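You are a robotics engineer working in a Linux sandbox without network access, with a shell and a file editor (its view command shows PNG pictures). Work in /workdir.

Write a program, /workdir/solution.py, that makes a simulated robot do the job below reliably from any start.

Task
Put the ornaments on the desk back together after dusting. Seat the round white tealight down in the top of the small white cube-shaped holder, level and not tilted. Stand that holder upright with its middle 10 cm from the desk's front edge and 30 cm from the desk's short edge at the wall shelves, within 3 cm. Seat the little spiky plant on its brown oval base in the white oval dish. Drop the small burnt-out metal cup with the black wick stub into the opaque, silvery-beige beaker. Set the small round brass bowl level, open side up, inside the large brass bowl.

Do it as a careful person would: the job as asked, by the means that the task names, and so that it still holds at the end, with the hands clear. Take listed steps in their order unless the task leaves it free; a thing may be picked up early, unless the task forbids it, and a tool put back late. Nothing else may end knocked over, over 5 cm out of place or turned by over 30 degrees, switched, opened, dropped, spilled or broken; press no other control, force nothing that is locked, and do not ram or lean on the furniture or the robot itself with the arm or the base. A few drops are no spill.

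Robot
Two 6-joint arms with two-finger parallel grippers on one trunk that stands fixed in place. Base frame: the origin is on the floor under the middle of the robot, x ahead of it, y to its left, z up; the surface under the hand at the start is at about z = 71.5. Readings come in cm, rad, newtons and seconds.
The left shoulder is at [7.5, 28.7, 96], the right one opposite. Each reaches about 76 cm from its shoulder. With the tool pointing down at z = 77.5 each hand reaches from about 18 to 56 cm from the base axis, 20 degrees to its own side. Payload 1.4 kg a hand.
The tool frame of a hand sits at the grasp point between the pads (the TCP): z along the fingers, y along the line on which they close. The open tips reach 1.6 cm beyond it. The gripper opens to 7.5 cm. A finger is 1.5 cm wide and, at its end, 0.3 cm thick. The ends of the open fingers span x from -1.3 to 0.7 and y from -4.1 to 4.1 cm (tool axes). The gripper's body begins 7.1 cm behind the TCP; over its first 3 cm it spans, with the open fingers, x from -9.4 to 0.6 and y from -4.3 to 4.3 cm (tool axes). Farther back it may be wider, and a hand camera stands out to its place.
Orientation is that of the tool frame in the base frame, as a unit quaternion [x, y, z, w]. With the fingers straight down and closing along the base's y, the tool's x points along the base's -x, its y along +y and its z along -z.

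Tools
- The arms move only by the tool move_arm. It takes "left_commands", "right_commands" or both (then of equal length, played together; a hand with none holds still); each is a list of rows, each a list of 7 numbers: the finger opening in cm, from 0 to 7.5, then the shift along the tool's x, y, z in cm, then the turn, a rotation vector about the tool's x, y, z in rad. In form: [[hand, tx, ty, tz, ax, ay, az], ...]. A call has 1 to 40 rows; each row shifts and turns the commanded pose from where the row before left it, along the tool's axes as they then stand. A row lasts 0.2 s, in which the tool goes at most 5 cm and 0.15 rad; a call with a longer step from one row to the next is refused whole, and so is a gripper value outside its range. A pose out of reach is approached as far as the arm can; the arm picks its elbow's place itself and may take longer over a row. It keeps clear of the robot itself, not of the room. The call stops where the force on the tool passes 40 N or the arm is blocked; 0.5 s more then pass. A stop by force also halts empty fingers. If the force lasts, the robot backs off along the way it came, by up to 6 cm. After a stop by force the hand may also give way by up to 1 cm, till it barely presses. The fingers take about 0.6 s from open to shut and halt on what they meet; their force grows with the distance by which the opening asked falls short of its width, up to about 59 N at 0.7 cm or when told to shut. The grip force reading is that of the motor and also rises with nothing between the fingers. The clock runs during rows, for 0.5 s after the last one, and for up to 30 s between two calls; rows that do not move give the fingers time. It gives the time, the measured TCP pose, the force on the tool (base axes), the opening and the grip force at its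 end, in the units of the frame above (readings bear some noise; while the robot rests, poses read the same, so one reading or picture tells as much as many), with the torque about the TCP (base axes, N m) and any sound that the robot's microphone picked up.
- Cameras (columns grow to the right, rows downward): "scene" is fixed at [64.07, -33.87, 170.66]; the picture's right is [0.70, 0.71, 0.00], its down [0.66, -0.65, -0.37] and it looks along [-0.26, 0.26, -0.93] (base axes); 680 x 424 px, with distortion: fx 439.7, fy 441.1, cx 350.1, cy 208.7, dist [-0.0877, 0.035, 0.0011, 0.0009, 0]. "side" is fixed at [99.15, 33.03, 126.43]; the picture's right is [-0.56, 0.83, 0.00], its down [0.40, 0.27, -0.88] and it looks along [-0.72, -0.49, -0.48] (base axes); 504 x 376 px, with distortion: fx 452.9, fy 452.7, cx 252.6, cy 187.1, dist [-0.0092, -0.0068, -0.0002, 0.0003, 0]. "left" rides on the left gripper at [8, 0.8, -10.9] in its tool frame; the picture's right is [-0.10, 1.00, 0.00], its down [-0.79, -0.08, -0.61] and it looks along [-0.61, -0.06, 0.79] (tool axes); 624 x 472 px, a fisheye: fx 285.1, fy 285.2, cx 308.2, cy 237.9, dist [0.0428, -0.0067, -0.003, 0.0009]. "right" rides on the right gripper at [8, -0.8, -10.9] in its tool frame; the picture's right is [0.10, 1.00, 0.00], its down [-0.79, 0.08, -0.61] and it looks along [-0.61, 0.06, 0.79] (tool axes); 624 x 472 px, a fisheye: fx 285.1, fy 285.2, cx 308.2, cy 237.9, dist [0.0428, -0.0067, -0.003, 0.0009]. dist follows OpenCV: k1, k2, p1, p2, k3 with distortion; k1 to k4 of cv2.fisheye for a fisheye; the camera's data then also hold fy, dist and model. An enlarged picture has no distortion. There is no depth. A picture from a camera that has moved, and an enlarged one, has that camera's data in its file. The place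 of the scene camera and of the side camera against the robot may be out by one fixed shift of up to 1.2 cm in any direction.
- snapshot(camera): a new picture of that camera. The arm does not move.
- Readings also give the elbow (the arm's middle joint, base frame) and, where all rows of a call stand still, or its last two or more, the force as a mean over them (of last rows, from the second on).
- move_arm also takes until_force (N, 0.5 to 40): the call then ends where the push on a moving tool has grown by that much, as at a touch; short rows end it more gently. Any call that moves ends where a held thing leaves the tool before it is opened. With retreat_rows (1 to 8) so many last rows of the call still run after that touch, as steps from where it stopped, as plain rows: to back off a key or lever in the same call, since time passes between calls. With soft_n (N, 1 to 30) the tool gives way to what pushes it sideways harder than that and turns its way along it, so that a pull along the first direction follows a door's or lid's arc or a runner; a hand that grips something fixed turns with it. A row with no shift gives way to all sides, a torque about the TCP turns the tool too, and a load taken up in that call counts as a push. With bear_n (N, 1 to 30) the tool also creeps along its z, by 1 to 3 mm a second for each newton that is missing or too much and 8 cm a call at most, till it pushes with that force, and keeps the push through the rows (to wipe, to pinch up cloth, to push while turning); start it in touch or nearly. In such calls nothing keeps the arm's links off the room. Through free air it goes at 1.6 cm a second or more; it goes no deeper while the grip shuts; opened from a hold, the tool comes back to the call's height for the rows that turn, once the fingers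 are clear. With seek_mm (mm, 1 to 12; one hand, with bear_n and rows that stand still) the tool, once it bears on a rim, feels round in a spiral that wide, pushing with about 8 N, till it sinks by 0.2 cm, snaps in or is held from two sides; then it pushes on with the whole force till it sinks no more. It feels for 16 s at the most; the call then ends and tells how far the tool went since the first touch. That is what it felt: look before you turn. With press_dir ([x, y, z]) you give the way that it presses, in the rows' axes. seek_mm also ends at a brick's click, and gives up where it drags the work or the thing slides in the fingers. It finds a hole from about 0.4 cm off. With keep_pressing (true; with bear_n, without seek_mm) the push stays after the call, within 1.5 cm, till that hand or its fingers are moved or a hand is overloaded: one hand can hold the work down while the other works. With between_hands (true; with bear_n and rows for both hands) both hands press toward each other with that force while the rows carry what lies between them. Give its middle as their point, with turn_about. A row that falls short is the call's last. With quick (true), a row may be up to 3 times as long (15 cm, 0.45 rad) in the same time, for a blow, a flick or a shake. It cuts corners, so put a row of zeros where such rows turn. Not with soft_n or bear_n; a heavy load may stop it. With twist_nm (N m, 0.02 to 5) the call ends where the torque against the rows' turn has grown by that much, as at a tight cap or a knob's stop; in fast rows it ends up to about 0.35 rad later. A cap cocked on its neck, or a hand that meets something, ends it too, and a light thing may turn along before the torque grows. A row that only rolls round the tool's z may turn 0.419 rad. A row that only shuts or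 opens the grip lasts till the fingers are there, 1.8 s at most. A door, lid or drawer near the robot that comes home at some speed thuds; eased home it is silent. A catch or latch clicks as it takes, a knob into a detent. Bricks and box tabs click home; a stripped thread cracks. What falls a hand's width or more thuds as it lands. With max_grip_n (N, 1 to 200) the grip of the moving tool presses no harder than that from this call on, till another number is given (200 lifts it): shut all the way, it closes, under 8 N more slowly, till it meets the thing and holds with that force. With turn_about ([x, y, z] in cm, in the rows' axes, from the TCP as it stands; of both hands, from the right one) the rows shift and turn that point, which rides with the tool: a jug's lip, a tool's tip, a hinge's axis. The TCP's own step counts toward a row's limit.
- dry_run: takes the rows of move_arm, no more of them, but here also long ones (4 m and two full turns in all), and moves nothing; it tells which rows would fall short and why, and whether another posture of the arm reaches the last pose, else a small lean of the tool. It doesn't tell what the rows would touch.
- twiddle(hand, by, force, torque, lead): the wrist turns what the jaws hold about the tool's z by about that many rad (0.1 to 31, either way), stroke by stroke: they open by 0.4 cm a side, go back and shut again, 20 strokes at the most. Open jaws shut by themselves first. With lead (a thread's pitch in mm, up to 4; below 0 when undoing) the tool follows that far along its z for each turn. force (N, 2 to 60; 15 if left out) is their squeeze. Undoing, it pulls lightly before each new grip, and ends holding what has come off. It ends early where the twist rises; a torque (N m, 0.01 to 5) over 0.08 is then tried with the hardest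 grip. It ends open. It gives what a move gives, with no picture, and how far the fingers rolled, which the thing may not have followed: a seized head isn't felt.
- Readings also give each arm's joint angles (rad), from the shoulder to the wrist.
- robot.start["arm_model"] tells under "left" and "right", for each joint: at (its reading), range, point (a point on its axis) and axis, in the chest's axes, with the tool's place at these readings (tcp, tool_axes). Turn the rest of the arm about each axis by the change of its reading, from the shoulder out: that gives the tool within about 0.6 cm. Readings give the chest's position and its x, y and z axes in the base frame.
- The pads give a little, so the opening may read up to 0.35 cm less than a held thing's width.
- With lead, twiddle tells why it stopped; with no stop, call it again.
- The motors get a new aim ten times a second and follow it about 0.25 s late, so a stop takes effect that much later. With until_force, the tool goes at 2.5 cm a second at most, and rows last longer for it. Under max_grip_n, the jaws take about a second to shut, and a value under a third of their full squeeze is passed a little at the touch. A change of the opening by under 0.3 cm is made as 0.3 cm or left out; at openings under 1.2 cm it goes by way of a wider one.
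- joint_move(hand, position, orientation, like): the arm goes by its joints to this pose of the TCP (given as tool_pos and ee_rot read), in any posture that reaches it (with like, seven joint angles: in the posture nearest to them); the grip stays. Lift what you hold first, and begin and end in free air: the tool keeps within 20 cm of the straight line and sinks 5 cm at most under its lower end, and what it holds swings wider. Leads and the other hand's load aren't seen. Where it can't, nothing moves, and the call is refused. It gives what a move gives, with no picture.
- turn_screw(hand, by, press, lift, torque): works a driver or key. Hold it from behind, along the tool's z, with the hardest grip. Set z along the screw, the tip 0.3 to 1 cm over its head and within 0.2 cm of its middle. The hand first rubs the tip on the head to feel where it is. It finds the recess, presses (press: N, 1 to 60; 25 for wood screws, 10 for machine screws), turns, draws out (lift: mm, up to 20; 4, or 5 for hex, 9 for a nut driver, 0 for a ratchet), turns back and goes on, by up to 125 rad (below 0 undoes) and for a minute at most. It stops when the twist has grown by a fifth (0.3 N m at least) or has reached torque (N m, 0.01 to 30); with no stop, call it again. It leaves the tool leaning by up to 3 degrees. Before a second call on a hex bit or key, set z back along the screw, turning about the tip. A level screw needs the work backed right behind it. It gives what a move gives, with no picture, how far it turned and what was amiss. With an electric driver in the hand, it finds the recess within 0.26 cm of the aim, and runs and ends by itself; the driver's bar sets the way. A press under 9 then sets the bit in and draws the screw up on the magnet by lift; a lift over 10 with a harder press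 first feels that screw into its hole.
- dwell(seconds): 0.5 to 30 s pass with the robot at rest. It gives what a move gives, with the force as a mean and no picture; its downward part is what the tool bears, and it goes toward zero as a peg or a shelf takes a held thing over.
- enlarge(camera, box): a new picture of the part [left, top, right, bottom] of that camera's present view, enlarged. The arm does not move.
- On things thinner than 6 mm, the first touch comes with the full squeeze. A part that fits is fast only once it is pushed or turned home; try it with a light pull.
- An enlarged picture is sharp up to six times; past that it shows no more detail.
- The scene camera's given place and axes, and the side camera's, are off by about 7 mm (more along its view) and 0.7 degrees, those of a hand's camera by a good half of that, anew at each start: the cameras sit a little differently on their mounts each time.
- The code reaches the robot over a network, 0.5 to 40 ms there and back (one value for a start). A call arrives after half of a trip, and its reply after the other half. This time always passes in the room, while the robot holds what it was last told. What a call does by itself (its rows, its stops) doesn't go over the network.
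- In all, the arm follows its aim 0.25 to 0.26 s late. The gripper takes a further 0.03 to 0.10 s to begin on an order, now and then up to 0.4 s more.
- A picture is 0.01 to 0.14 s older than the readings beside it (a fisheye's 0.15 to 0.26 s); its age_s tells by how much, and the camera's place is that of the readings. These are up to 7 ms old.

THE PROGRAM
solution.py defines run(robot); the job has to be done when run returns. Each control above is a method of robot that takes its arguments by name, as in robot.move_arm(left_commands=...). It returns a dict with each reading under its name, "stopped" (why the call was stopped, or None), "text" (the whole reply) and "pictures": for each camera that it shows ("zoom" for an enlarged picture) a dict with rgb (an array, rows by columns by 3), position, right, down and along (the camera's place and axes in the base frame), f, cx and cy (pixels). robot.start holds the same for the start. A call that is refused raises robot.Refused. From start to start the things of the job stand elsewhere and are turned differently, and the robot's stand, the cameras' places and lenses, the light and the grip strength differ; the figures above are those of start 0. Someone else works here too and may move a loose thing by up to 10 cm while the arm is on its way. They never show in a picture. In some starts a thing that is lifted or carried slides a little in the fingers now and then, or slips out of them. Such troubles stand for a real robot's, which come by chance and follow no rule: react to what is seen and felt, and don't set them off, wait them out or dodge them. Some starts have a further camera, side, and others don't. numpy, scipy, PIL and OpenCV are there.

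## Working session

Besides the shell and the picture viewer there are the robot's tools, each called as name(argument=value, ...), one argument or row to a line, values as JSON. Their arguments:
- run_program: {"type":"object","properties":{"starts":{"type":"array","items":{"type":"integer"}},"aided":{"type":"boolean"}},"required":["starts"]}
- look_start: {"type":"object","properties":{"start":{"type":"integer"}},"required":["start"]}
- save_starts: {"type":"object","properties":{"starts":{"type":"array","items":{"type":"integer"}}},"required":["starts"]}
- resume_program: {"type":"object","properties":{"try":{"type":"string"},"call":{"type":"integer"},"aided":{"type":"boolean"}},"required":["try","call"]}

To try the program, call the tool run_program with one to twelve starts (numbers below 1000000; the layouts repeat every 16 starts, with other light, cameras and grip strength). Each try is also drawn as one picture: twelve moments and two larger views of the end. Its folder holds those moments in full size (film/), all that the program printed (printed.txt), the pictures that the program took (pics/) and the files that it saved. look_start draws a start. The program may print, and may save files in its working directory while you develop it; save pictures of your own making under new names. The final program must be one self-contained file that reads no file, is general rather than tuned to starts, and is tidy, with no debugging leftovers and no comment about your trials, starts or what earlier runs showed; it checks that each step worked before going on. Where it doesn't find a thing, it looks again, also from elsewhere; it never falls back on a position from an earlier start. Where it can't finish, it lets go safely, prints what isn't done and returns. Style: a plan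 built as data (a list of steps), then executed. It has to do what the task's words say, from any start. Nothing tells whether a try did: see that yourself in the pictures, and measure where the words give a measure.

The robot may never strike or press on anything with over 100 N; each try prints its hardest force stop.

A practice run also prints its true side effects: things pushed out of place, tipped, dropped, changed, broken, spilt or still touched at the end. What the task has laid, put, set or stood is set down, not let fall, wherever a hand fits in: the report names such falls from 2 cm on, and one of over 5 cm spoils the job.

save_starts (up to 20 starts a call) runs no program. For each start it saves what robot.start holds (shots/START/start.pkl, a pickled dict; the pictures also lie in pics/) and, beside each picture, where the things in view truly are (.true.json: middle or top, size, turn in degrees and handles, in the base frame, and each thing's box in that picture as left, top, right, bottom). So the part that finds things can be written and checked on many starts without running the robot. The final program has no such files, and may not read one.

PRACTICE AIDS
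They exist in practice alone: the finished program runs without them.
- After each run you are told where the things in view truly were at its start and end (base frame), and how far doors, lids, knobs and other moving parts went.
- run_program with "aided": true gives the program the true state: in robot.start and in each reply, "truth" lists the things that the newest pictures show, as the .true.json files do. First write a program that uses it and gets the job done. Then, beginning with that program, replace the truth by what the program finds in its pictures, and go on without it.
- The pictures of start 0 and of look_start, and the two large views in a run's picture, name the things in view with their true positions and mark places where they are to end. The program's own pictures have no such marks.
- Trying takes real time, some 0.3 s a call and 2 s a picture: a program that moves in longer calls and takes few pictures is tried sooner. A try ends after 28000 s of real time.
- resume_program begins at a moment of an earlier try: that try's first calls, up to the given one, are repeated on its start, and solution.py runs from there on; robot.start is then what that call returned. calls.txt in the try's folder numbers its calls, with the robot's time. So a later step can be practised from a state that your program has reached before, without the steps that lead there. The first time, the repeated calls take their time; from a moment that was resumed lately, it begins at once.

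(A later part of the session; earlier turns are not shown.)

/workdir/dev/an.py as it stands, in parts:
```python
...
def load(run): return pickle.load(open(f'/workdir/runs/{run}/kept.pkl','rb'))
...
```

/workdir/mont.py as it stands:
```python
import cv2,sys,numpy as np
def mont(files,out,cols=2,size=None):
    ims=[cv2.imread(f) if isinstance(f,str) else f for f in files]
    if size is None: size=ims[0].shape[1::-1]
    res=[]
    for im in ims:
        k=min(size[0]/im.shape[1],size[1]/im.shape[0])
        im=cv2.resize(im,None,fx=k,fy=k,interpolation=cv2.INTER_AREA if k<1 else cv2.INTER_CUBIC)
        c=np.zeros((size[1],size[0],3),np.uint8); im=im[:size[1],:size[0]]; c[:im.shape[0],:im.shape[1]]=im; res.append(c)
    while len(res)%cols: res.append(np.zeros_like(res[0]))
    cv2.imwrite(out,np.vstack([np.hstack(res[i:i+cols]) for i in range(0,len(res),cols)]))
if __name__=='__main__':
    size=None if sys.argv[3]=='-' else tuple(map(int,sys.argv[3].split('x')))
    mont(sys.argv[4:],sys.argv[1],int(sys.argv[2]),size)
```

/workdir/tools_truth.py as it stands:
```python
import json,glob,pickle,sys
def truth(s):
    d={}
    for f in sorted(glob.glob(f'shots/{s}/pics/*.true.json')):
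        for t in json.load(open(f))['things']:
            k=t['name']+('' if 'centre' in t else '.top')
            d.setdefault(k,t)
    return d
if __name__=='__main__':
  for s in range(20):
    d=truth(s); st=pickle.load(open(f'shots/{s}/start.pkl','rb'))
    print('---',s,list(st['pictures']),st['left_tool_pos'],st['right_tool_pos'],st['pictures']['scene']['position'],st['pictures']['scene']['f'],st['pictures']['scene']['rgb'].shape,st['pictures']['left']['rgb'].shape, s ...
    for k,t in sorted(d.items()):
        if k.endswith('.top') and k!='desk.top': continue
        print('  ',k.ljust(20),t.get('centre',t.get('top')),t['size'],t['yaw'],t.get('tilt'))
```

```bash
cd /workdir && cat dev/p3_survey.py dev/p4_arm.py
```

```text
# ---------------------------------------------------------------- finding things

CONTAINERS = {"tealight": "holder", "plant": "dish", "burnt-out cup": "beaker", "small bowl": "large bowl"}
SEARCH_ORDER = ["large bowl", "small bowl", "dish", "beaker", "holder", "plant", "burnt-out cup", "tealight"]
WORK_AREA = (15.0, 75.0, -65.0, 60.0)             # least and greatest x and y within the arms' reach

# Brightness and warmth (1 - blue / red) of a thing's top, relative to the desk's colour.
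LOOKS = {"tealight": ((0.5, 1.4), (-0.2, 0.12)), "burnt-out cup": ((0.35, 1.5), (-0.25, 0.12)),
         "holder": ((0.4, 1.3), (-0.25, 0.12)), "dish": ((0.4, 1.4), (-0.25, 0.4)),
         "beaker": ((0.1, 0.9), (0.06, 0.5)), "plant": ((0.1, 0.7), (0.17, 0.8)),
         "small bowl": ((0.25, 1.1), (0.12, 0.55)), "large bowl": ((0.25, 1.1), (0.12, 0.55))}


def tints(colours):
    return colours.mean(-1), 1 - (colours[..., 2] + 0.01) / (colours[..., 0] + 0.01)


class Overhead:
    """A view redrawn as seen from straight above, where level rims keep their shape."""

    def __init__(self, view, per_cm, area=WORK_AREA):
        self.eye, self.per_cm, self.origin = view.camera[:3, 3], per_cm, np.array(area[::2])
        x, y = np.meshgrid(np.arange(*area[:2], 1 / per_cm), np.arange(*area[2:], 1 / per_cm))
        rgb = view.colours(np.dstack([x, y, np.full(x.shape, DESK_Z)]))
        shown = cv2.erode(np.isfinite(rgb[..., 0]).astype(np.uint8), np.ones((9, 9)))
        self.rgb = np.nan_to_num(rgb)
        self.directions = blur(Edges(self.rgb).directions * shown[..., None], 1.2)

    def matches(self, image, points, wanted, height, yaws, count, apart):
        """The best places (x, y, yaw) for level points at which the image should be wanted(spin)."""
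        scale = (self.eye[2] - DESK_Z) / (self.eye[2] - DESK_Z - height)
        half = int(length(points[:, :2]).max() * scale * self.per_cm) + 2
        scores = []
        for yaw in yaws:
            spin = turn(yaw * UP)[:2, :2]
            column, row = (half + points[:, :2] @ spin.T * scale * self.per_cm).round().astype(int).T
            stencil = np.zeros((2 * half + 1, 2 * half + 1, image.shape[2]), np.float32)
            np.add.at(stencil, (row, column), wanted(spin))
            scores.append(sum(cv2.filter2D(image[..., i], -1, stencil[..., i], borderType=cv2.BORDER_CONSTANT)
                              for i in range(image.shape[2])))
        best, which = np.max(scores, 0), np.argmax(scores, 0)
        found = []
        for _ in range(count):
            row, column = np.unravel_index(best.argmax(), best.shape)
            seen_at = self.origin + np.array([column, row]) / self.per_cm
            found.append((*(self.eye[:2] + (seen_at - self.eye[:2]) / scale), yaws[which[row, column]]))
            cv2.circle(best, (int(column), int(row)), int(apart * self.per_cm), -1e9, -1)
        return found

    def drawings(self, points, tangents, weights, *search):
        """The best places for a line drawing."""
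        return self.matches(self.directions, points,
                            lambda spin: -doubled_angle(tangents[:, :2] @ spin.T) * weights[:, None], *search)

    def patches(self, image, shape, ring, margin, *search):
        """The best places for a patch of high values with low ones around it."""
        a, b, z = ring
        inside = np.vstack([shape.ring(a * share, b * share, z) for share in (0.3, 0.6, 0.85)])
        around = np.vstack([shape.ring(a + margin * share, b + margin * share, z) for share in (0.5, 0.75, 1.0)])
        weights = np.repeat([1.0, -0.8], len(inside))[:, None]
        return self.matches(image.astype(np.float32)[..., None], np.r_[inside, around], lambda spin: weights, z, *search)

    def guesses(self, name, desk):
        """Poses on the desk at which a thing may stand."""
        shape = SHAPES[name]
        brightness, warmth = tints(blur(self.rgb, 1) / desk)
        yaws = np.arange(0, shape.symmetry + 1e-6, 0.4 / shape.wall[-1][0] if shape.rims else 10 * DEG)
        if shape.brown:
            brown = blur(np.clip(warmth, 0, 0.35) * (brightness < 0.7), 2)
            found = self.patches(brown, shape, max(shape.wall), 2.2, yaws, 12, 3)
        else:
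            rims = np.vstack([shape.ring(*ring, 96) for ring in shape.rims])
            found = self.drawings(rims, unit(np.roll(rims, -1, 0) - np.roll(rims, 1, 0)), np.ones(len(rims)),
                                  shape.rims[0][2], yaws, 20 if shape.radius < 6 else 6, 1.5)
        if name == "burnt-out cup":
            found += self.patches(1 - brightness, shape, shape.marks[0], 0.6, yaws, 6, 1.5)
        return [standing(x, y, DESK_Z, yaw) for x, y, yaw in found]


def median_colour(view, points):
    colours = view.colours(points)
    colours = colours[np.isfinite(colours[:, 0])]
    return np.median(colours, 0) + 1 if len(colours) else np.full(3, np.nan)


def find_desk(view):
    """The pose of the corner where the front edge meets the short edge at the shelves."""
    front, side = np.arange(-60, 15, 0.5), np.arange(-12, 35, 0.5)
    points = np.r_[np.outer(front, [0, 1]), np.outer(side, [1, 0])]
    tangents = np.r_[np.tile([0, 1], (len(front), 1)), np.tile([1, 0], (len(side), 1))]
    weights = np.r_[np.where(front < 0, 1.0, -2.0), np.where(side > 0, 2.0, -1.0)]
    overhead = Overhead(view, 3, (0.0, 90.0, -70.0, 80.0))
    strip = np.outer(np.arange(-50.0, -1), [0, 1, 0])
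    best, found = 0.45, None
    for x, y, yaw in overhead.drawings(points, tangents, weights, 0, np.arange(-12, 12.1, 1) * DEG, 12, 2.5):
        trial = {"desk": standing(x, y, DESK_Z, yaw)}
        view.fit(trial, {"desk": spread_of(1, yaw=2 * DEG)}, reaches=(4, 3, 2))
        top, floor = (view.colours(carry(trial["desk"], strip + [off, 0, 0])).mean(1) for off in (1.2, -1.2))
        backed, shown = view.support("desk", trial)
        corner_shown = np.isfinite(view.colours(carry(trial["desk"], [[12, 0, 0], [0, -8, 0]]))).all()
        score = backed * min(1, 1.3 * np.sum(top > 1.15 * floor) / max(np.isfinite(top).sum(), 20))
        if corner_shown and shown > 0.3 and score > best:
            best, found = score, trial["desk"]
    return found


def desk_colour(view, places):
    grid = carry(places["desk"], list(product(np.arange(2.0, 30, 1.5), np.arange(-90.0, -2, 1.5), [0])))
    return median_colour(view, grid[view.unhidden(grid, places)])


def has_dark_middle(view, placed):
    shape = SHAPES["burnt-out cup"]
    middle, around = (median_colour(view, carry(placed, shape.ring(r, r, 0.2))).mean() for r in (0.3, 1.0))
    return middle < 0.65 * around


def looks_right(view, name, placed, desk):
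    shape = SHAPES[name]
    a, b, z = shape.rims[-1] if shape.rims else max(shape.wall)
    top = np.vstack([shape.ring(a * share, b * share, z) for share in (0.5, 0.7, 0.85)])
    seen = tints(median_colour(view, carry(placed, top)) / desk)
    if not all(low <= value <= high for value, (low, high) in zip(seen, LOOKS[name])):
        return False
    return name not in ("tealight", "burnt-out cup") or has_dark_middle(view, placed) == (name == "burnt-out cup")


def with_tuft_turned_right(view, placed, desk):
    """The plant's pose with +x at the end that has the olive spikes."""
    tuft = SHAPES["plant"].tuft
    points = np.vstack([tuft.ring(r, r, z, 12) for z in np.arange(7, 10.6, 0.5) for r in (0.3, 0.15 * z - 0.6)])

    def olive(trial):
        r, g, b = (np.nan_to_num(view.colours(carry(trial, points)), nan=0) / desk + 0.01).T
        return np.mean(np.clip((g - b - 1.6 * (r - g)) / (r + g + b), 0, 0.1))

    return max((placed, placed @ standing(0, 0, 0, np.pi)), key=olive)


def seated_in(name, placed):
    """The pose of something in the middle of a container's floor."""
    return placed @ pose(UP * SHAPES[name].floor)


def is_in(name, places):
    """Whether a thing is above the hollow of its container."""
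    container = CONTAINERS.get(name)
    if container not in places or name not in places:
        return False
    shape = SHAPES[container]
    foot = carry(inverse(places[container]), places[name][:3, 3])
    return shape.beyond(shape.hollow, np.r_[foot[:2], shape.height]) < -0.5


def collides(name, places):
    """Whether a thing would stand inside another one that is not meant for it."""
    skin = carry(places[name], np.r_[SHAPES[name].points, [UP * SHAPES[name].height / 2]])
    return any(SHAPES[other].beyond(SHAPES[other].wall, carry(inverse(placed), skin)).min() < -1
               for other, placed in places.items()
               if other not in (name, "desk", CONTAINERS.get(name)) and CONTAINERS.get(other) != name)


def upright_freedom(name, level):
    return spread_of(level, yaw=level * 11 * DEG * bool(SHAPES[name].symmetry))


def find_thing(view, name, places, guesses):
    """The best of these guesses for a thing on the desk or in its container, and its support."""
    desk, container = desk_colour(view, places), CONTAINERS.get(name)
    best, found = 0.0, None
    for guess in guesses:
        trial = {**places, name: guess.copy()}
        x, y, _ = carry(inverse(places["desk"]), guess[:3, 3])
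        if x < -1 or y > 1 or collides(name, trial):
            continue
        nested = is_in(name, trial)
        if nested:
            trial[name][2, 3] = places[container][2, 3] + SHAPES[container].floor
        trial[name], backed, shown = view.refined(name, trial, upright_freedom(name, 0.7))
        score = backed * min(1, shown + (0.6 if nested else 0.3))
        if DEBUG: DEBUG(name, trial, score, shown, view, desk)  # DEV
        if score > best and not collides(name, trial) and looks_right(view, name, trial[name], desk):
            best, found = score, trial[name]
    if found is not None and SHAPES[name].tuft:
        found = with_tuft_turned_right(view, found, desk)
    return found, best


DEBUG = None  # DEV
# ---------------------------------------------------------------- reach and room

SIDES = {"left": 1, "right": -1}
SHOULDER = np.array([6.0, 30.0, 96.0])            # of the left arm, on its first axis
WRIST = np.array([-4.3, 0.0, -16.7])              # where the last two axes cross, in the tool frame
UPPER_ARM, FOREARM, WRIST_LINK = 26.4, 25.2, 7.38
CLUTTER = ((30.5, 7.5), (40.0, 13.0), (50.0, 25.0))   # behind this depth, other things stand this high


def leaning(tilt=0.0, lean=0.0):
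    """Fingers down, tilted ahead within the plane of the pads and leant to the left."""
    return turn([lean, 0, 0]) @ turn([0, -tilt, 0]) @ np.diag([-1.0, 1.0, -1.0])


def from_shoulder(side, tools):
    return tools[..., :3, 3] + tools[..., :3, :3] @ WRIST - SHOULDER * [1, SIDES[side], 1]


def reach_margin(side, tools):
    """How far the joints stay from their limits at these tool poses; negative out of reach."""
    wrist, along = from_shoulder(side, tools), tools[..., :3, 2]
    out = unit(wrist * [1, 1, 0])
    pitch = np.arctan2((along * out).sum(-1), -along[..., 2])
    ahead = length(wrist[..., :2]) - 2.0 - WRIST_LINK * np.sin(pitch)
    height = wrist[..., 2] + WRIST_LINK * np.cos(pitch)
    span = np.hypot(ahead, height)
    bend = np.arccos(np.clip((span ** 2 - UPPER_ARM ** 2 - FOREARM ** 2) / (2 * UPPER_ARM * FOREARM), -1, 1))
    shoulder = np.arctan2(ahead, height) - np.arctan2(FOREARM * np.sin(bend), UPPER_ARM + FOREARM * np.cos(bend))
    wrist_pitch = np.pi - pitch - shoulder - bend - 0.24
    lean_axis = out * np.cos(pitch)[..., None] + UP * np.sin(pitch)[..., None]
    roll = np.arccos(np.clip(-(tools[..., :3, 0] * lean_axis).sum(-1), -1, 1))
    return np.min([(UPPER_ARM + FOREARM - 1 - span) / 15, 2.7 - bend, 1.536 - abs(wrist_pitch), 2.06 - roll], 0)


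def heading(side, tool):
    """The tool's yaw, counted from the arm's plane so that it turns the way the wrist can."""
    x, y, _ = from_shoulder(side, tool)
    plane = np.arctan2(y, x)
    return plane + wrap(np.arctan2(-tool[0, 1], tool[1, 1]) - plane)


def difference(a, b):
    return length(b[:3, 3] - a[:3, 3]), length(turn_vector(a[:3, :3].T @ b[:3, :3]))


def between(side, start, goal, step):
    """Tool poses along a straight line, at most step cm apart."""
    first, last = heading(side, start), heading(side, goal)
    bare = turn(-first * UP) @ start[:3, :3]
    rest = turn_vector(turn(-last * UP) @ goal[:3, :3] @ bare.T)
    count = int(max(difference(start, goal)[0] / step, (abs(last - first) + length(rest)) / min(0.12, 0.06 * step))) + 1
    share = np.arange(1, count + 1)[:, None] / count
    return pose(start[:3, 3] + share * (goal[:3, 3] - start[:3, 3]),
                turn((first + share * (last - first)) * UP) @ turn(share * rest) @ bare)


def way_out(tools):
    """The upward direction within the plane of the pads."""
    closing = tools[..., :3, 1]
    return unit(UP - closing * closing[..., 2:])


def clearance(points, places, factors=None):
    """The least distance of each set of points from the desk, what is on it, and the trunk.

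    The distance from a thing named in factors counts that many times.
    """
    factors = factors or {}
    gaps = np.minimum(np.maximum(points[..., 0] - 13, abs(points[..., 1]) - 36),
                      (points[..., 2] - DESK_Z) * factors.get("desk", 1))
    depth = carry(inverse(places["desk"]), points)[..., 0] if "desk" in places else np.zeros(gaps.shape)
    for name, placed in places.items():
        if name != "desk":
            shape, own = SHAPES[name], carry(inverse(placed), points)
            near = length(own[..., :2]) < shape.radius + 8
            gaps[near] = np.minimum(gaps[near], shape.distance(own[near]) * factors.get(name, 1))
            depth[length(own[..., :2]) < shape.radius] = 0
    for begins, height in CLUTTER:
        gaps = np.minimum(gaps, np.maximum(begins - depth, points[..., 2] - DESK_Z - height) + 0.5)
    return gaps.min(-1)


# ---------------------------------------------------------------- an arm

class Arm:
    """One arm with its hand and camera. Its readings are corrected by what the camera sees."""

    def __init__(self, robot, side):
        self.robot, self.side = robot, side
        self.read(robot.start)
        self.opening = self.gap
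        self.offset, self.twist = np.zeros(3), np.eye(3)      # from the readings to the map
        self.checked_at = None                                # the reading at the last correction
        self.mount = inverse(self.reading) @ Picture(robot.start["pictures"][side]).stated_pose
        self.stated_mount, self.seen_mounts = self.mount, []
        self.load = {}                                        # what it carries, in the tool frame

    def read(self, reply):
        rotation = Rotation.from_quat(reply[self.side + "_ee_rot"]).as_matrix()
        self.reading = pose(reply[self.side + "_tool_pos"], rotation)
        self.gap = reply[self.side + "_finger_gap"]

    @property
    def tool(self):
        return pose(self.reading[:3, 3] + self.offset, self.twist @ self.reading[:3, :3])

    @property
    def park_pose(self):
        sign = SIDES[self.side]
        return standing(18, 52 * sign, 102, 60 * DEG * sign) @ pose(rotation=leaning())

    def correct(self, tool):
        self.offset = tool[:3, 3] - self.reading[:3, 3]
        self.twist = tool[:3, :3] @ self.reading[:3, :3].T
        self.checked_at = self.reading

    def doubt(self):
        """How far the hand may be from where it is believed to be."""
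        if self.checked_at is None:
            shift, angle = 1.5, 3 * DEG
        else:
            distance, turned = difference(self.checked_at, self.reading)
            way = min(1.0, distance / 30 + turned)
            shift, angle = 0.2 + 0.6 * way, (0.6 + 2.4 * way) * DEG
        return spread_of(shift, min(shift, 1.0), angle, angle)

    def outside(self, places):
        return {name: placed for name, placed in places.items() if name not in self.load}

    def points(self):
        """Points of the hand and its load, in the tool frame."""
        loads = [carry(placed, SHAPES[name].points) for name, placed in self.load.items()]
        return np.vstack([hand_points(self.gap)] + loads)

    def send(self, rows, **options):
        """Play rows of six numbers; tells why the arm stopped early, if it did."""
        for first in range(0, len(rows), 40):
            commands = [[float(self.opening), *map(float, row)] for row in rows[first:first + 40]]
            reply = self.robot.move_arm(**{self.side + "_commands": commands}, **options)
            self.read(reply)
            if reply["stopped"]:
                return reply["stopped"]
        return None

    def grip(self, opening, **options):
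        self.opening = opening
        self.send(np.zeros((1, 6)), **options)

    def follow(self, corners, step, **options):
        """Go through tool poses on straight lines, pausing at each."""
        rows, here = [], self.tool
        for corner in corners:
            for there in between(self.side, here, corner, step):
                change = inverse(here) @ there
                rows.append(np.r_[change[:3, 3], turn_vector(change[:3, :3])])
                here = there
            rows.append(np.zeros(6))
        return self.send(rows, **options)

    def error(self, goal):
        """The shift that the load's foot, or else the TCP, lacks to a tool pose, and the angle."""
        point = next(iter(self.load.values()), np.eye(4))[:3, 3]
        return carry(goal, point) - carry(self.tool, point), difference(self.tool, goal)[1]

    def is_at(self, goal, level, height, angle=3.5 * DEG):
        shift, off = self.error(goal)
        return length(shift[:2]) < level and abs(shift[2]) < height and off < angle

    def move(self, goal, level, height, stride=3.0):
        """Go to a pose nearby, adding to the command until the soft joints have followed.

        The hand goes down by at most stride at a time, so that it is set right on the way.
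        """
        for _ in range(6 + int(length(self.error(goal)[0]) / stride)):
            if self.is_at(goal, level, height, 2.5 * DEG):
                break
            shift, angle = self.error(goal)
            left = shift * max(0, 1 - stride / max(-shift[2], 1e-6))
            aim = shifted(goal, -left) if angle > 2 * DEG else shifted(self.tool, shift - left)
            guard = {"until_force": 12} if shift[2] < -0.3 else {}
            stopped = self.follow([aim], 1.0, **guard)
            if stopped:
                return stopped
        return None

    def route(self, goal, places):
        """The corners of the lowest way to a pose that keeps clear of everything."""
        start, points, others = self.tool, self.points(), self.outside(places)
        best, found = -np.inf, None
        for level in np.arange(min(start[2, 3], goal[2, 3]), 106, 1.5):
            up, over = (shifted(end, UP * max(0, level - end[2, 3])) for end in (start, goal))
            way = between(self.side, up, over, 2.0)
            room = clearance(carry(way, points), others).min() - (2.3 if self.load else 4.0)
            score = min(room, 0) + 20 * min(reach_margin(self.side, shifted(way, -self.offset)).min(), 0)
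            if score > best:
                best, found = score, [up, over, goal]
        return found

    def travel(self, goal, places):
        stopped = self.follow(self.route(goal, places), 1.8 if self.load else 3.5)
        if stopped:
            raise Trouble(f"the {self.side} arm stopped on its way ({stopped})")

    def park(self, places):
        if difference(self.reading, self.park_pose)[0] > 6:
            self.twist = np.eye(3)
            self.travel(shifted(self.park_pose, self.offset), places)

    def photograph(self, box=None):
        if box is None:
            return Picture(self.robot.snapshot(camera=self.side)["pictures"][self.side])
        return Picture(self.robot.enlarge(camera=self.side, box=box)["pictures"]["zoom"])

    def without_hand(self, picture):
        body = np.r_[BODY_POINTS * [1, 1.3, 1], [[0, -3, -16], [0, 3, -16]]]
        for points in (finger_points(self.gap, -1), finger_points(self.gap, 1), body):
            picture.cover(carry(inverse(self.mount), points))
        return picture

    def measure_mount(self, picture):
        """Find from the open fingers where the camera really sits on the hand."""
        freedom = spread_of(0.4, 0.5, 0.4 * DEG, 0.4 * DEG)
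        fingers, backed, _ = View([picture], self.stated_mount).refined("fingers", {"fingers": np.eye(4)}, freedom, 1)
        self.seen_mounts.append((backed, inverse(fingers) @ self.stated_mount))
        backed, mount = max(self.seen_mounts, key=lambda seen: seen[0])
        if backed > 0.6:
            self.mount = mount

    def view(self):
        picture = self.photograph()
        if self.gap > WIDE_OPEN - 0.1:
            self.measure_mount(picture)
        return View([self.without_hand(picture)], self.tool @ self.mount)

    def enlarge(self, view, point, half=105):
        whole = view.pictures[0]
        height, width = whole.free.shape
        column, row = np.clip(view.pixels(whole, point), half, [width - half, height - half]).astype(int).tolist()
        view.add(self.without_hand(self.photograph([column - half, row - half, column + half, row + half])))
```

```bash
cd /workdir && cat dev/p5_map.py dev/p6_job.py
```

```text
# ---------------------------------------------------------------- the map

FOUND = 0.5                                       # support that a thing needs to count as found
GONE = 0.3                                        # support under which it is not where it was


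class Map:
    """Where the desk and the things are, kept up to date from the cameras."""

    def __init__(self, robot):
        self.robot = robot
        self.cameras = [camera for camera in ("scene", "side") if camera in robot.start["pictures"]]
        self.places = {}
        self.contents = {}                        # things seen in their containers, in the container's frame

    def put(self, name, placed):
        """Note a thing's place; what it holds goes with it."""
        self.places[name] = placed
        for content, inside in self.contents.items():
            if CONTAINERS[content] == name:
                self.places[content] = placed @ inside

    def fixed_view(self):
        """The whole picture of the first fixed camera that shows the desk, and enlargements of the work area."""
        for camera in self.cameras:
            whole = Picture(self.robot.snapshot(camera=camera)["pictures"][camera])
            view = View([whole], whole.stated_pose)
            desk = self.places["desk"] if "desk" in self.places else find_desk(view)
            if desk is not None:
                break
        else:
            raise Trouble("the desk's corner is not seen")
        self.places["desk"], self.cameras = desk, [camera]
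        area = view.pixels(whole, carry(desk, list(product(np.arange(-3, 42, 3), np.arange(-92, 4, 3), [0, 8]))))
        area, size = area[whole.shows(area)], np.array(whole.free.shape[::-1])
        low, span, tile = area.min(0), np.ptp(area, axis=0), size * 0.35
        counts = np.ceil(span / (tile - 12)).astype(int)
        for index in product(*map(range, counts)):
            corner = np.clip(low + (np.array(index) + 0.5) * span / counts - tile / 2, 0, size - tile)
            if ((area > corner + 8) & (area < corner + tile - 8)).all(1).sum() > 5:
                box = np.r_[corner, corner + tile].astype(int).tolist()
                view.add(Picture(self.robot.enlarge(camera=camera, box=box)["pictures"]["zoom"]))
        return view

    def survey(self):
        """Find every thing anew with the fixed camera. Small things in containers do not show to it."""
        view = self.fixed_view()
        overhead, before = Overhead(view, 8), self.places
        self.places = {"desk": before["desk"]}
        desk = desk_colour(view, before)
        for name in SEARCH_ORDER:
            guesses = overhead.guesses(name, desk) + ([upright(before[name])] if name in before else [])
            if SHAPES[name].radius < 3:
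                guesses = [guess for guess in guesses if not is_in(name, {**self.places, name: guess})]
            placed, score = find_thing(view, name, self.places, guesses)
            note("survey", name, score, placed)  # DEV
            if score > (0.68 if name in self.contents else FOUND):
                self.places[name] = placed
                if not is_in(name, self.places):
                    self.contents.pop(name, None)
            elif name in self.contents and CONTAINERS[name] in self.places:
                self.places[name] = self.places[CONTAINERS[name]] @ self.contents[name]
        keep("survey", view, self.places)  # DEV

    def find_near(self, view, name, middle, reach=13):
        """Look for a thing around a point in a hand's view."""
        x, y = middle[:2]
        reach += SHAPES[name].radius
        others = {other: placed for other, placed in self.places.items()
                  if other != name and not (other in self.contents and CONTAINERS[other] == name)}
        overhead = Overhead(view, 8, (x - 2 * reach, x + 2 * reach, y - 2 * reach, y + 2 * reach))
        guesses = [guess for guess in overhead.guesses(name, desk_colour(view, others))
                   if length(guess[:2, 3] - middle[:2]) < reach]
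        placed, score = find_thing(view, name, others, guesses)
        note("find_near", name, score, placed)  # DEV
        if score > FOUND:
            self.put(name, placed)
        return score > FOUND

    def carry_along(self, arm, view):
        for name, held in arm.load.items():
            self.places[name] = view.camera @ inverse(arm.mount) @ held

    def watch_load(self, arm, view):
        """Measure how the carried thing sits in the fingers; tells its support."""
        self.carry_along(arm, view)
        name, *riders = arm.load
        freedom = spread_of(0.25, 0.25, 4 * DEG, 4 * DEG * bool(SHAPES[name].symmetry))
        placed, backed, shown = View(view.pictures[:1], view.camera).refined(name, self.places, freedom, 0.5)
        if backed > GONE and shown > 0.1:
            self.places[name] = placed
            if len(view.pictures) > 1:
                view.fit(self.places, {name: freedom / 2})
            arm.load[name] = arm.mount @ inverse(view.camera) @ self.places[name]
            for rider in riders:
                arm.load[rider] = arm.load[name] @ self.contents[rider]
        note("load", name, backed, shown, arm.load[name])  # DEV
        return backed

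    def supports(self, view, names, places):
        """The support of each thing that is well in view, and the mean over all."""
        seen = {name: view.support(name, places) for name in names}
        weights = [shown for _, shown in seen.values()]
        mean = np.dot([backed for backed, _ in seen.values()], weights) / max(sum(weights), 0.5)
        return {name: backed for name, (backed, shown) in seen.items() if shown > 0.3}, mean

    def locate_hand(self, arm, view):
        """Find the camera's pose from the things in view; tells the support of each."""
        names = [name for name in arm.outside(self.places) if name not in self.contents]
        slack = {name: upright_freedom(name, 0.15) for name in names}
        pivot, results = arm.tool[:3, 3], []
        for widths in ((), (1.0, 0.3), (2.0, 0.6, 0.2), (3.0, 1.0, 0.3)):
            trial = View(view.pictures[:1], view.camera)
            for width in widths:
                self.carry_along(arm, trial)
                lines = [line for name in names for line in trial.lines(name, self.places)]
                change = trial.search(lines, self.places, arm.doubt() * width, pivot, max(width, 0.3))
                trial.camera = nudged(trial.camera, -change, pivot)
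            self.carry_along(arm, trial)
            places = dict(self.places)
            trial.fit(places, slack, arm.doubt(), pivot)
            supports, mean = self.supports(trial, names, places)
            results.append((mean, trial.camera, supports))
            if widths and max(result[0] for result in results) > 0.55:
                break
        mean, view.camera, supports = max(results, key=lambda result: result[0])
        note("locate", [round(result[0], 2) for result in results], {name[:5]: round(value, 2) for name, value in supports.items()})  # DEV
        if mean < 0.35:
            raise Trouble(f"the {arm.side} hand's view does not match the map")
        self.carry_along(arm, view)
        return supports

    def look(self, arm, focus=None, enlarged=False):
        """Correct the hand's pose, its load's, and that of the thing in focus. Tells what was moved."""
        view = arm.view()
        supports = self.locate_hand(arm, view)
        moved = []
        for name, backed in supports.items():
            if name == focus:
                placed, backed, _ = view.refined(name, self.places, upright_freedom(name, 0.4))
                if backed > GONE:
                    self.put(name, placed)
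            if backed < GONE and name != "desk":
                was = self.places[name]
                if self.find_near(view, name, was[:3, 3]):
                    moved += [name] * bool(difference(was, self.places[name])[0] > 1.5)
                elif name == focus:
                    raise Trouble(f"the {name} is not where it was")
        if enlarged:
            arm.enlarge(view, carry(self.places[focus], UP * SHAPES[focus].height))
            places = dict(self.places)
            slack = {name: upright_freedom(name, 0.15) for name in supports}
            view.fit(places, slack, spread_of(0.2, 0.2, 0.5 * DEG, 0.5 * DEG), arm.tool[:3, 3])
            self.put(focus, places[focus])
        arm.correct(view.camera @ inverse(arm.mount))
        if arm.load:
            self.load_support = self.watch_load(arm, view)
        self.last_view = view
        keep("look", view, self.places, arm)  # DEV
        return moved
# ---------------------------------------------------------------- the plan

def grips(on_thing, on_pad, tilts, yaw=0.0, lean=0.0):
    """Tool poses in a thing's frame that bring a point between the pads onto a point of the thing."""
    return [pose(on_thing, turn(yaw * DEG * UP) @ leaning(tilt * DEG, lean * DEG)) @ pose(-np.array(on_pad))
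            for tilt in tilts]


@dataclass
class Step:
    """Take a thing and put it into a container, or on a spot of the desk."""
    text: str
    thing: str
    target: str
    grips: list
    width: float                                  # of the thing between the pads
    opening: float                                # of the fingers while they close in
    squeeze: float                                # in N
    aim: float                                    # how near the thing is brought to its seat
    limits: tuple                                 # done within this level distance, height and tilt
    spot: tuple = None                            # on the desk, from its corner
    narrow: bool = False                          # the fingers stay above the container's rim


PLAN = [
    Step("seat the tealight in its holder", "tealight", "holder",
         grips((0, 0, 0.85), (0.1, 0, 1.6), (0, 8, 16, 24, 32, 40)),
         width=3.8, opening=5.8, squeeze=14, aim=0.13, limits=(0.6, 0.45, 8 * DEG), narrow=True),
    Step("stand the holder 10 cm from the front edge and 30 cm from the short edge", "holder", "desk",
         grips((0, 0, 5.0), (-0.6, 0, 0), (0, 10, 20, 30)),
         width=5.15, opening=7.2, squeeze=22, aim=0.3, limits=(2.0, 0.8, 6 * DEG), spot=(10, -30, 0)),
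    Step("seat the plant in the oval dish", "plant", "dish",
         grips((-0.1, 0, 4.4), (-0.1, 0, 0.4), (-15, -8, 0), yaw=180)
         + grips((-0.1, 0, 4.4), (-0.4, 0, 0.4), (30, 38)),
         width=5.7, opening=7.5, squeeze=28, aim=0.3, limits=(3.5, 1.2, 15 * DEG)),
    Step("drop the burnt-out cup into the beaker", "burnt-out cup", "beaker",
         grips((0, 0, 0.65), (0.1, 0, 1.6), (0, 8, 16, 24, 32, 40)),
         width=3.75, opening=5.8, squeeze=7, aim=0.4, limits=(3.7, 5.0, np.pi), narrow=True),
    Step("set the small bowl in the large bowl", "small bowl", "large bowl",
         grips((0, -6.95, 4.2), (-0.1, 0, 1.3), (8, 16), lean=20)
         + grips((0, 6.95, 4.2), (-0.1, 0, 1.3), (8, 16), lean=-20),
         width=0.2, opening=3.0, squeeze=50, aim=0.25, limits=(1.6, 1.0, 5 * DEG)),
]
TRIES = 4


def anchor(step, places):
    """The middle of the place where a step's thing is to stand."""
    if step.target == "desk":
        return places["desk"] @ pose(step.spot)
    return seated_in(step.target, places[step.target])


def turns(angles):
    return pose(rotation=turn(np.outer(angles, UP)))


def seats(step):
    """Poses about the anchor in which the thing may be let go."""
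    if SHAPES[step.thing].symmetry == np.pi:
        return turns(np.array([0, 180, -8, 8, 172, 188]) * DEG)
    return turns(np.arange(0, 360, 7.5) * DEG)


def likenesses(name):
    """Turns that leave a thing as it is."""
    shape = SHAPES[name]
    return turns([0.0] if shape.tuft else np.arange(0, 2 * np.pi - 0.01, shape.symmetry or 7.5 * DEG))


def letting_go(step, places, seat, held):
    """The tool poses at which the thing is let go over these seats."""
    tools = anchor(step, places) @ seat @ inverse(held)
    if not step.narrow:
        return tools
    rim = places[step.target][2, 3] + SHAPES[step.target].height
    tips = carry(tools, hand_points(step.width))[..., 2].min(-1)
    return shifted(tools, np.maximum(rim + 0.15 - tips, 0)[..., None] * UP)


def misplacement(step, places):
    """How far a thing is from its seat: level distance, height and tilt."""
    off = inverse(anchor(step, places)) @ places[step.thing]
    return length(off[:2, 3]), abs(off[2, 3]), tilt_of(off)


# ---------------------------------------------------------------- doing it

class Job:
    def __init__(self, robot):
        self.arms = [Arm(robot, side) for side in SIDES]
        self.map = Map(robot)
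        self.failed = []                          # choices (step, arm, grip) that did not work

    @property
    def places(self):
        return self.map.places

    def survey(self):
        for arm in self.arms:
            arm.park(self.places)
        self.map.survey()

    def done(self, step):
        if step.thing not in self.places or step.target not in self.places:
            return False
        return all(np.less_equal(misplacement(step, self.places), step.limits))

    # ---- choosing

    def rate(self, arm, tools, points, places, close_to):
        """A score for each tool pose by its room and its reach; very low where either is lacking."""
        reach = np.minimum(*(reach_margin(arm.side, shifted(tools, lift * UP - arm.offset)) for lift in (0, 9)))
        scores, able = np.full(len(tools), -100.0), reach > 0.03
        if able.any():
            factors = {"desk": 6, **dict.fromkeys(close_to, 4)}
            room = np.min([clearance(carry(shifted(tools[able], way_out(tools[able]) * lift), points), places, factors)
                           for lift in (0, 2, 4.5)], 0)
            scores[able] = np.where(room > 0.3, 3 * np.tanh(room / 2) + 3 * np.tanh(reach[able] / 0.17), -50)
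        return scores

    def rate_seats(self, arm, step, held):
        """A score for each seat, for a thing held like this."""
        others = {name: placed for name, placed in self.places.items()
                  if name != step.thing and CONTAINERS.get(name) != step.thing}
        tools = letting_go(step, self.places, seats(step), held)
        if step.narrow:
            tools = shifted(tools, 0.6 * UP)
        scores = self.rate(arm, tools, hand_points(step.width + 1.0), others, [step.target] * (step.target != "desk"))
        if step.target == "desk":
            bodies = carry(anchor(step, self.places) @ seats(step), SHAPES[step.thing].points + UP)
            scores[clearance(bodies, others) < 0.3] = -50
        return scores - 1e-3 * np.arange(len(scores))

    def choose_grip(self, step):
        """The arm and the tool pose on the thing that suit both the taking and the placing best."""
        best, found = -5.0, None
        others = {name: placed for name, placed in self.places.items() if CONTAINERS.get(name) != step.thing}
        for arm, (index, grip) in product(self.arms, enumerate(step.grips)):
            options = likenesses(step.thing) @ grip
            taking = self.rate(arm, self.places[step.thing] @ options, hand_points(step.opening), others, [step.thing])
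            if taking.max() < 0:
                continue
            both = taking.max(), self.rate_seats(arm, step, inverse(grip)).max()
            slant = np.arcsin(abs(grip[2, 0]))
            score = min(both) + 0.3 * sum(both) - 2.5 * slant - 0.7 * self.failed.count((step.text, arm.side, index))
            if score > best:
                best, found = score, (arm, index, options[taking.argmax()])
        if found is None:
            raise Trouble(f"no hand has room and reach for the {step.thing}")
        note("grip", found[0].side, found[1], best)  # DEV
        return found

    # ---- moving by sight

    def hover(self, arm, tool, least):
        """The lowest pose above a tool pose at which hand and load are well clear."""
        tools = shifted(np.tile(tool, (16, 1, 1)), np.outer(least + np.arange(16.0), UP))
        clear = clearance(carry(tools, arm.points()), arm.outside(self.places)) > (2.3 if arm.load else 4.0)
        return tools[clear.argmax() if clear.any() else 0]

    def look(self, arm, step, focus, enlarged=False):
        moved = self.map.look(arm, focus if focus != "desk" else None, enlarged)
        if arm.load:
            self.check_hold(arm, step)
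        return moved

    def check_hold(self, arm, step):
        if abs(arm.gap - step.width) > 0.8 or (step.width < 0.8 and self.map.load_support < GONE):
            for name in arm.load:
                self.map.contents.pop(name, None)
            arm.load = {}
            raise Trouble(f"the {step.thing} is not in the hand (opening {arm.gap:.1f} cm)")

    def close_in(self, arm, step, focus, goal, level, height, stride=3.0):
        """Move to goal(), which follows what is seen, until the hand is seen to be there."""
        enlarged = min(level, height) < 0.25 and focus != "desk" and SHAPES[focus].radius < 4
        for _ in range(5):
            stopped = arm.move(goal(), 0.7 * level, 0.7 * height, stride)
            if self.look(arm, step, focus, enlarged):
                raise Trouble("something was moved while the hand closed in")
            note("close_in", stopped, arm.error(goal())[0], arm.error(goal())[1] / DEG)  # DEV
            if arm.is_at(goal(), level, height):
                return
        if not arm.is_at(goal(), 2 * level, 2 * height, 6 * DEG):
            raise Trouble(f"the hand stays {length(arm.error(goal())[0]):.1f} cm from its aim")

    # ---- taking and placing

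    def take(self, step):
        """Pick the thing up; tells with which arm."""
        for _ in range(3):
            arm, index, grip = self.choose_grip(step)
            self.choice = (step.text, arm.side, index)

            def grasp(back=0.0):
                tool = self.places[step.thing] @ grip
                return shifted(tool, back * way_out(tool))

            for other in self.arms:
                if other is not arm:
                    other.park(self.places)
            arm.grip(WIDE_OPEN)
            arm.travel(self.hover(arm, grasp(4.5), 4), self.places)
            if not self.look(arm, step, step.thing):
                break
        else:
            raise Trouble("things keep being moved")
        arm.opening = step.opening
        self.close_in(arm, step, step.thing, lambda: grasp(4.0), 0.6, 1.0, 9.0)
        self.close_in(arm, step, step.thing, grasp, 0.3, 0.2 if step.narrow else 0.3)
        arm.grip(0, max_grip_n=step.squeeze)
        note("closed", arm.gap)  # DEV
        self.look(arm, step, step.thing, step.narrow)
        riders = [name for name in self.map.contents if CONTAINERS[name] == step.thing]
        self.map.contents.pop(step.thing, None)
        self.taken_from = upright(self.places[step.thing])
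        arm.load = {name: inverse(arm.tool) @ self.places[name] for name in [step.thing] + riders}
        arm.follow([shifted(arm.tool, 3 * UP)], 0.6)
        self.look(arm, step, None)
        return arm

    def place(self, arm, step):
        """Carry the thing to its seat, lower it and let go."""
        for _ in range(3):
            scores = self.rate_seats(arm, step, arm.load[step.thing])
            if scores.max() < 0:
                raise Trouble(f"there is no room or reach to place the {step.thing}")
            seat = seats(step)[scores.argmax()]

            def goal(lift=0.0):
                return shifted(letting_go(step, self.places, seat, arm.load[step.thing]), lift * UP)

            arm.travel(self.hover(arm, goal(), 3), self.places)
            if not self.look(arm, step, step.target):
                break
        else:
            raise Trouble("things keep being moved")
        self.close_in(arm, step, step.target, lambda: goal(1.6), step.aim, 0.5)
        if step.narrow:
            self.close_in(arm, step, step.target, goal, 1.5 * step.aim, 0.15, 0.5)
        else:
            self.set_down(arm, step, goal)
        self.let_go(arm, step)

    def set_down(self, arm, step, goal):
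        for _ in range(3):
            stopped = arm.follow([goal(-0.5)], 0.4, until_force=10)
            self.look(arm, step, step.target)
            note("set_down", stopped, goal()[:3, 3] - arm.tool[:3, 3])  # DEV
            if arm.tool[2, 3] - goal()[2, 3] < 0.35:
                return
        if arm.tool[2, 3] - goal()[2, 3] > 1.0:
            raise Trouble(f"the {step.thing} does not come down")

    def let_go(self, arm, step):
        arm.grip(min(WIDE_OPEN, step.width + 1.2))
        arm.load = {}
        self.back_off(arm)

    def back_off(self, arm):
        out = shifted(arm.tool, 3.5 * way_out(arm.tool))
        arm.follow([out, self.hover(arm, out, 2)], 1.0)

    def inspect(self, arm, step):
        """Measure from close by how the thing has come to rest."""
        arm.grip(WIDE_OPEN)
        if step.target != "desk":
            seat = anchor(step, self.places)
            self.places[step.thing][2, 3] = seat[2, 3]
            self.map.contents[step.thing] = inverse(self.places[step.target]) @ self.places[step.thing]
        self.look(arm, step, step.target, step.narrow)
        view = self.map.last_view
        freedom = spread_of(0.3, 0.3, 4 * DEG, 4 * DEG * bool(SHAPES[step.thing].symmetry))
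        placed, backed, shown = view.refined(step.thing, self.places, freedom, 0.5)
        note("inspect", backed, shown, misplacement(step, {**self.places, step.thing: placed}))  # DEV

    def do(self, step):
        missing = [name for name in (step.thing, step.target) if name not in self.places]
        if missing:
            raise Trouble(f"the {missing[0]} is not found")
        arm = self.take(step)
        self.place(arm, step)
        self.inspect(arm, step)


def run(robot):
    job = Job(robot)
    for step in PLAN:
        job.survey()
        try:
            job.do(step)
        except Trouble as trouble:
            print(step.thing, trouble)
            note("TROUBLE", trouble)  # DEV
            for arm in job.arms:
                if difference(arm.reading, arm.park_pose)[0] > 10:
                    job.let_go(arm, step)
    job.survey()
    print([job.done(step) for step in PLAN])
```

```bash
cd /workdir && cat dev/an.py dev/common.py dev/t13.py lg.sh; python -c "
import pickle
k=pickle.load(open('runs/007_start3/kept.pkl','rb'))
print(len(k)); print(k[3].keys()); print(k[3]['truth'][:3]); print(k[3]['pics'])
"; ls runs/007_start3 runs/007_start3/pics | head -30; du -sh runs
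```

```text
from common import *
HALF={'tealight':.85,'burnt-out cup':.75,'holder':3.0,'small bowl':2.67,'large bowl':3.75,'beaker':4.75,'dish':2.75,'plant':5.75}
def load(run): return pickle.load(open(f'/workdir/runs/{run}/kept.pkl','rb'))
def tru(k): return {NAMES[t['name']]:np.r_[t['centre'][:2],t['foot_top_z'][0],t['tilt'],t['yaw']] for t in k['truth'] or [] if t['name'] in NAMES and 'centre' in t}
def view_of(run,k,mask=True):
    files=sorted(glob.glob(f'/workdir/runs/{run}/pics/*.png')); files=[f for f in files if not os.path.basename(f).startswith('000')]
    pics=[]
    for d in k['pics']:
        p=Picture({**d,'rgb':cv2.imread(files[d['index']-1])[...,::-1].copy()})
        if k['arm'] and mask:
            a=Arm.__new__(Arm); a.gap=k['arm']['gap']; a.mount=k['arm']['mount']; a.without_hand(p)
        pics.append(p)
    v=View(pics[:1],k['camera'].copy())
    for p in pics[1:]: v.add(p)
    return v
def crop(v,places,point,i=-1,half=150,size=520,names=None):
    p=v.pictures[i]; k=size/(2*half); u=(v.pixels(p,point)*k).astype(int); h=size//2; H,W=(np.array(p.free.shape)*k).astype(int); u=np.clip(u,[0,0],[W,H])
    return cv2.copyMakeBorder(draw(v,places,p,k,names),h,h,h,h,0)[u[1]:u[1]+size,u[0]:u[0]+size]
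if __name__=='__main__':
    run=sys.argv[1]; K=load(run); T0=tru(K[0]); off=np.mean([K[0]['places'][n][:2,3]-T0[n][:2] for n in T0 if n in K[0]['places']],0)
    for k in K:
        a=k['arm']
        if a and a['load']:
            n=list(a['load'])[0]; T=tru(k); e=a['tool']@a['load'][n]; c=CONTAINERS.get(n)
            if n not in T: continue
            o=k['places'][c][:2,3]-T[c][:2] if c in T else off
            print(k['n'],n[:6],'err',np.r_[e[:2,3]-o,e[2,3]]-T[n][:3],'tilt',round(tilt_of(e)/DEG,1),T[n][3],'held',a['load'][n][:3,3],'read-true z',round(a['reading'][2,3]-T[n][2],2),len(k['pics']))
import sys,pickle,glob,json,os,time
sys.path[:0]=['/workdir','/workdir/dev']
from mont import mont
from tools_truth import truth as _truth
for f in sorted(glob.glob('/workdir/dev/p[0-9]_*.py')): exec(compile(open(f).read(),f,'exec'))
np.set_printoptions(precision=2,suppress=True,linewidth=200)
NAMES={'tealight':'tealight','spent tealight':'burnt-out cup','tealight holder':'holder','air plant':'plant','oval dish':'dish','candle glass':'beaker','small metal bowl':'small bowl','large metal bowl':'large bowl'}
def true_places(s):
    l=s%16; d={}
    for k in (l,l+16):
        if os.path.exists(f'/workdir/shots/{k}'): d={**_truth(k),**d}
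    P={NAMES[k]:standing(*t['centre'][:2],71.5,t['yaw']*DEG) for k,t in d.items() if k in NAMES}
    if 'large bowl' not in P: P['large bowl']=standing(*d['metal bowl.top']['top'][:2],71.5)
    if 'dish' not in P: P['dish']=standing(*d['white dish.top']['top'][:2],71.5,d['white dish.top']['yaw']*DEG)
    c=d['desk.top']['top'] if 'desk.top' in d else [66.5,-35]
    P['desk']=standing(c[0]-42.5,c[1]+75,71.5)
    return P
def draw(view,places,picture=None,k=1,names=None):
    picture=picture or view.pictures[0]; v=View([picture],view.camera)
    im=picture.rgb[...,::-1].copy(); im[picture.free==0]=im[picture.free==0]*.7+[50,0,0]
    im=cv2.resize(im,None,fx=k,fy=k,interpolation=cv2.INTER_CUBIC)
    for n in names or places:
        for l in v.lines(n,places):
            _,px,nr,_=v.trace(l,places[n]); o,w=l.edges.across(px,nr,2); s=(w*np.exp(-(o/2.2)**4)).max(1)
            for u,g in zip(px,s): cv2.circle(im,tuple(int(t) for t in ((u+.5)*k-.5).round()),1,(0,200,0) if g>.4 else (0,0,255),-1)
    return im

def truth_places(tr):
    return {NAMES[t['name']]:standing(*t['centre'][:2],71.5,t['yaw']*DEG) for t in tr or [] if t['name'] in NAMES and 'centre' in t}
def note(*a): pass
def keep(*a): pass
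from an import *
run=sys.argv[1]; K={k['n']:k for k in load(run)}; name=sys.argv[2]; ims=[]
for n in sys.argv[3:]:
    k=K[int(n)]; v=view_of(run,k); pl=dict(k['places'])
    for m,h in (k['arm']['load'] if k['arm'] else {}).items(): pl[m]=k['arm']['tool']@h
    ims.append(crop(v,pl,pl[name][:3,3]+UP,half=(300 if len(v.pictures)>1 else 100) if SHAPES[name].radius<4 else 230))
mont(ims,'pics/a.png',3)
#!/bin/bash
# lg.sh run pattern before after
grep -v "survey\|drift" runs/$1/log.txt | sed -E 's/ gf=.*  *$//; s/ yaw -?[0-9]+//' | grep -B${3:-10} -A${4:-0} -- "$2" | cut -c1-${5:-150}
62
dict_keys(['tag', 'n', 'camera', 'places', 'truth', 'pics', 'arm'])
[{'name': 'tealight', 'centre': [32.1, 4.7, 72.3], 'size': [3.8, 3.8, 1.7], 'yaw': -150.0, 'tilt': 0, 'foot_top_z': [71.5, 73.2]}, {'name': 'tealight holder', 'top': [37.1, -4.9, 75.3], 'size': [3.8, 3.8], 'yaw': -97.0}, {'name': 'tealight holder', 'centre': [37.1, -4.9, 74.5], 'size': [5.2, 5.2, 6.0], 'yaw': -97.0, 'tilt': 0, 'foot_top_z': [71.5, 77.5]}]
[{'position': array([38.17,  0.19, 85.37]), 'right': array([-0.574 , -0.8188, -0.0061]), 'down': array([-0.6609,  0.4588,  0.594 ]), 'along': array([-0.4835,  0.3449, -0.8045]), 'f': 285.1, 'cx': 308.2, 'cy': 237.9, 'fy': 285.2, 'dist': array([ 0.0428, -0.0067, -0.003 ,  0.0009]), 'model': 'fisheye', 'age_s': 0.217, 'call': 18, 'index': 10}, {'position': array([38.17,  0.19, 85.37]), 'right': array([-0.5741, -0.8188, -0.006 ]), 'down': array([-0.6609,  0.4589,  0.5939]), 'along': array([-0.4836,  0.3448, -0.8045]), 'f': 767.4, 'cx': 319.0, 'cy': 365.8, 'age_s': 0.224, 'call': 19, 'index': 11}]
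runs/007_start3:
calls.txt
film
film.png
kept.pkl
log.txt
pics
printed.txt
solution.py

runs/007_start3/pics:
000_left.json
000_left.png
000_right.json
000_right.png
000_scene.json
000_scene.png
000_side.json
000_side.png
004_scene.json
004_scene.png
005_zoom.json
005_zoom.png
006_zoom.json
006_zoom.png
007_zoom.json
007_zoom.png
008_zoom.json
008_zoom.png
009_zoom.json
669M	runs
```

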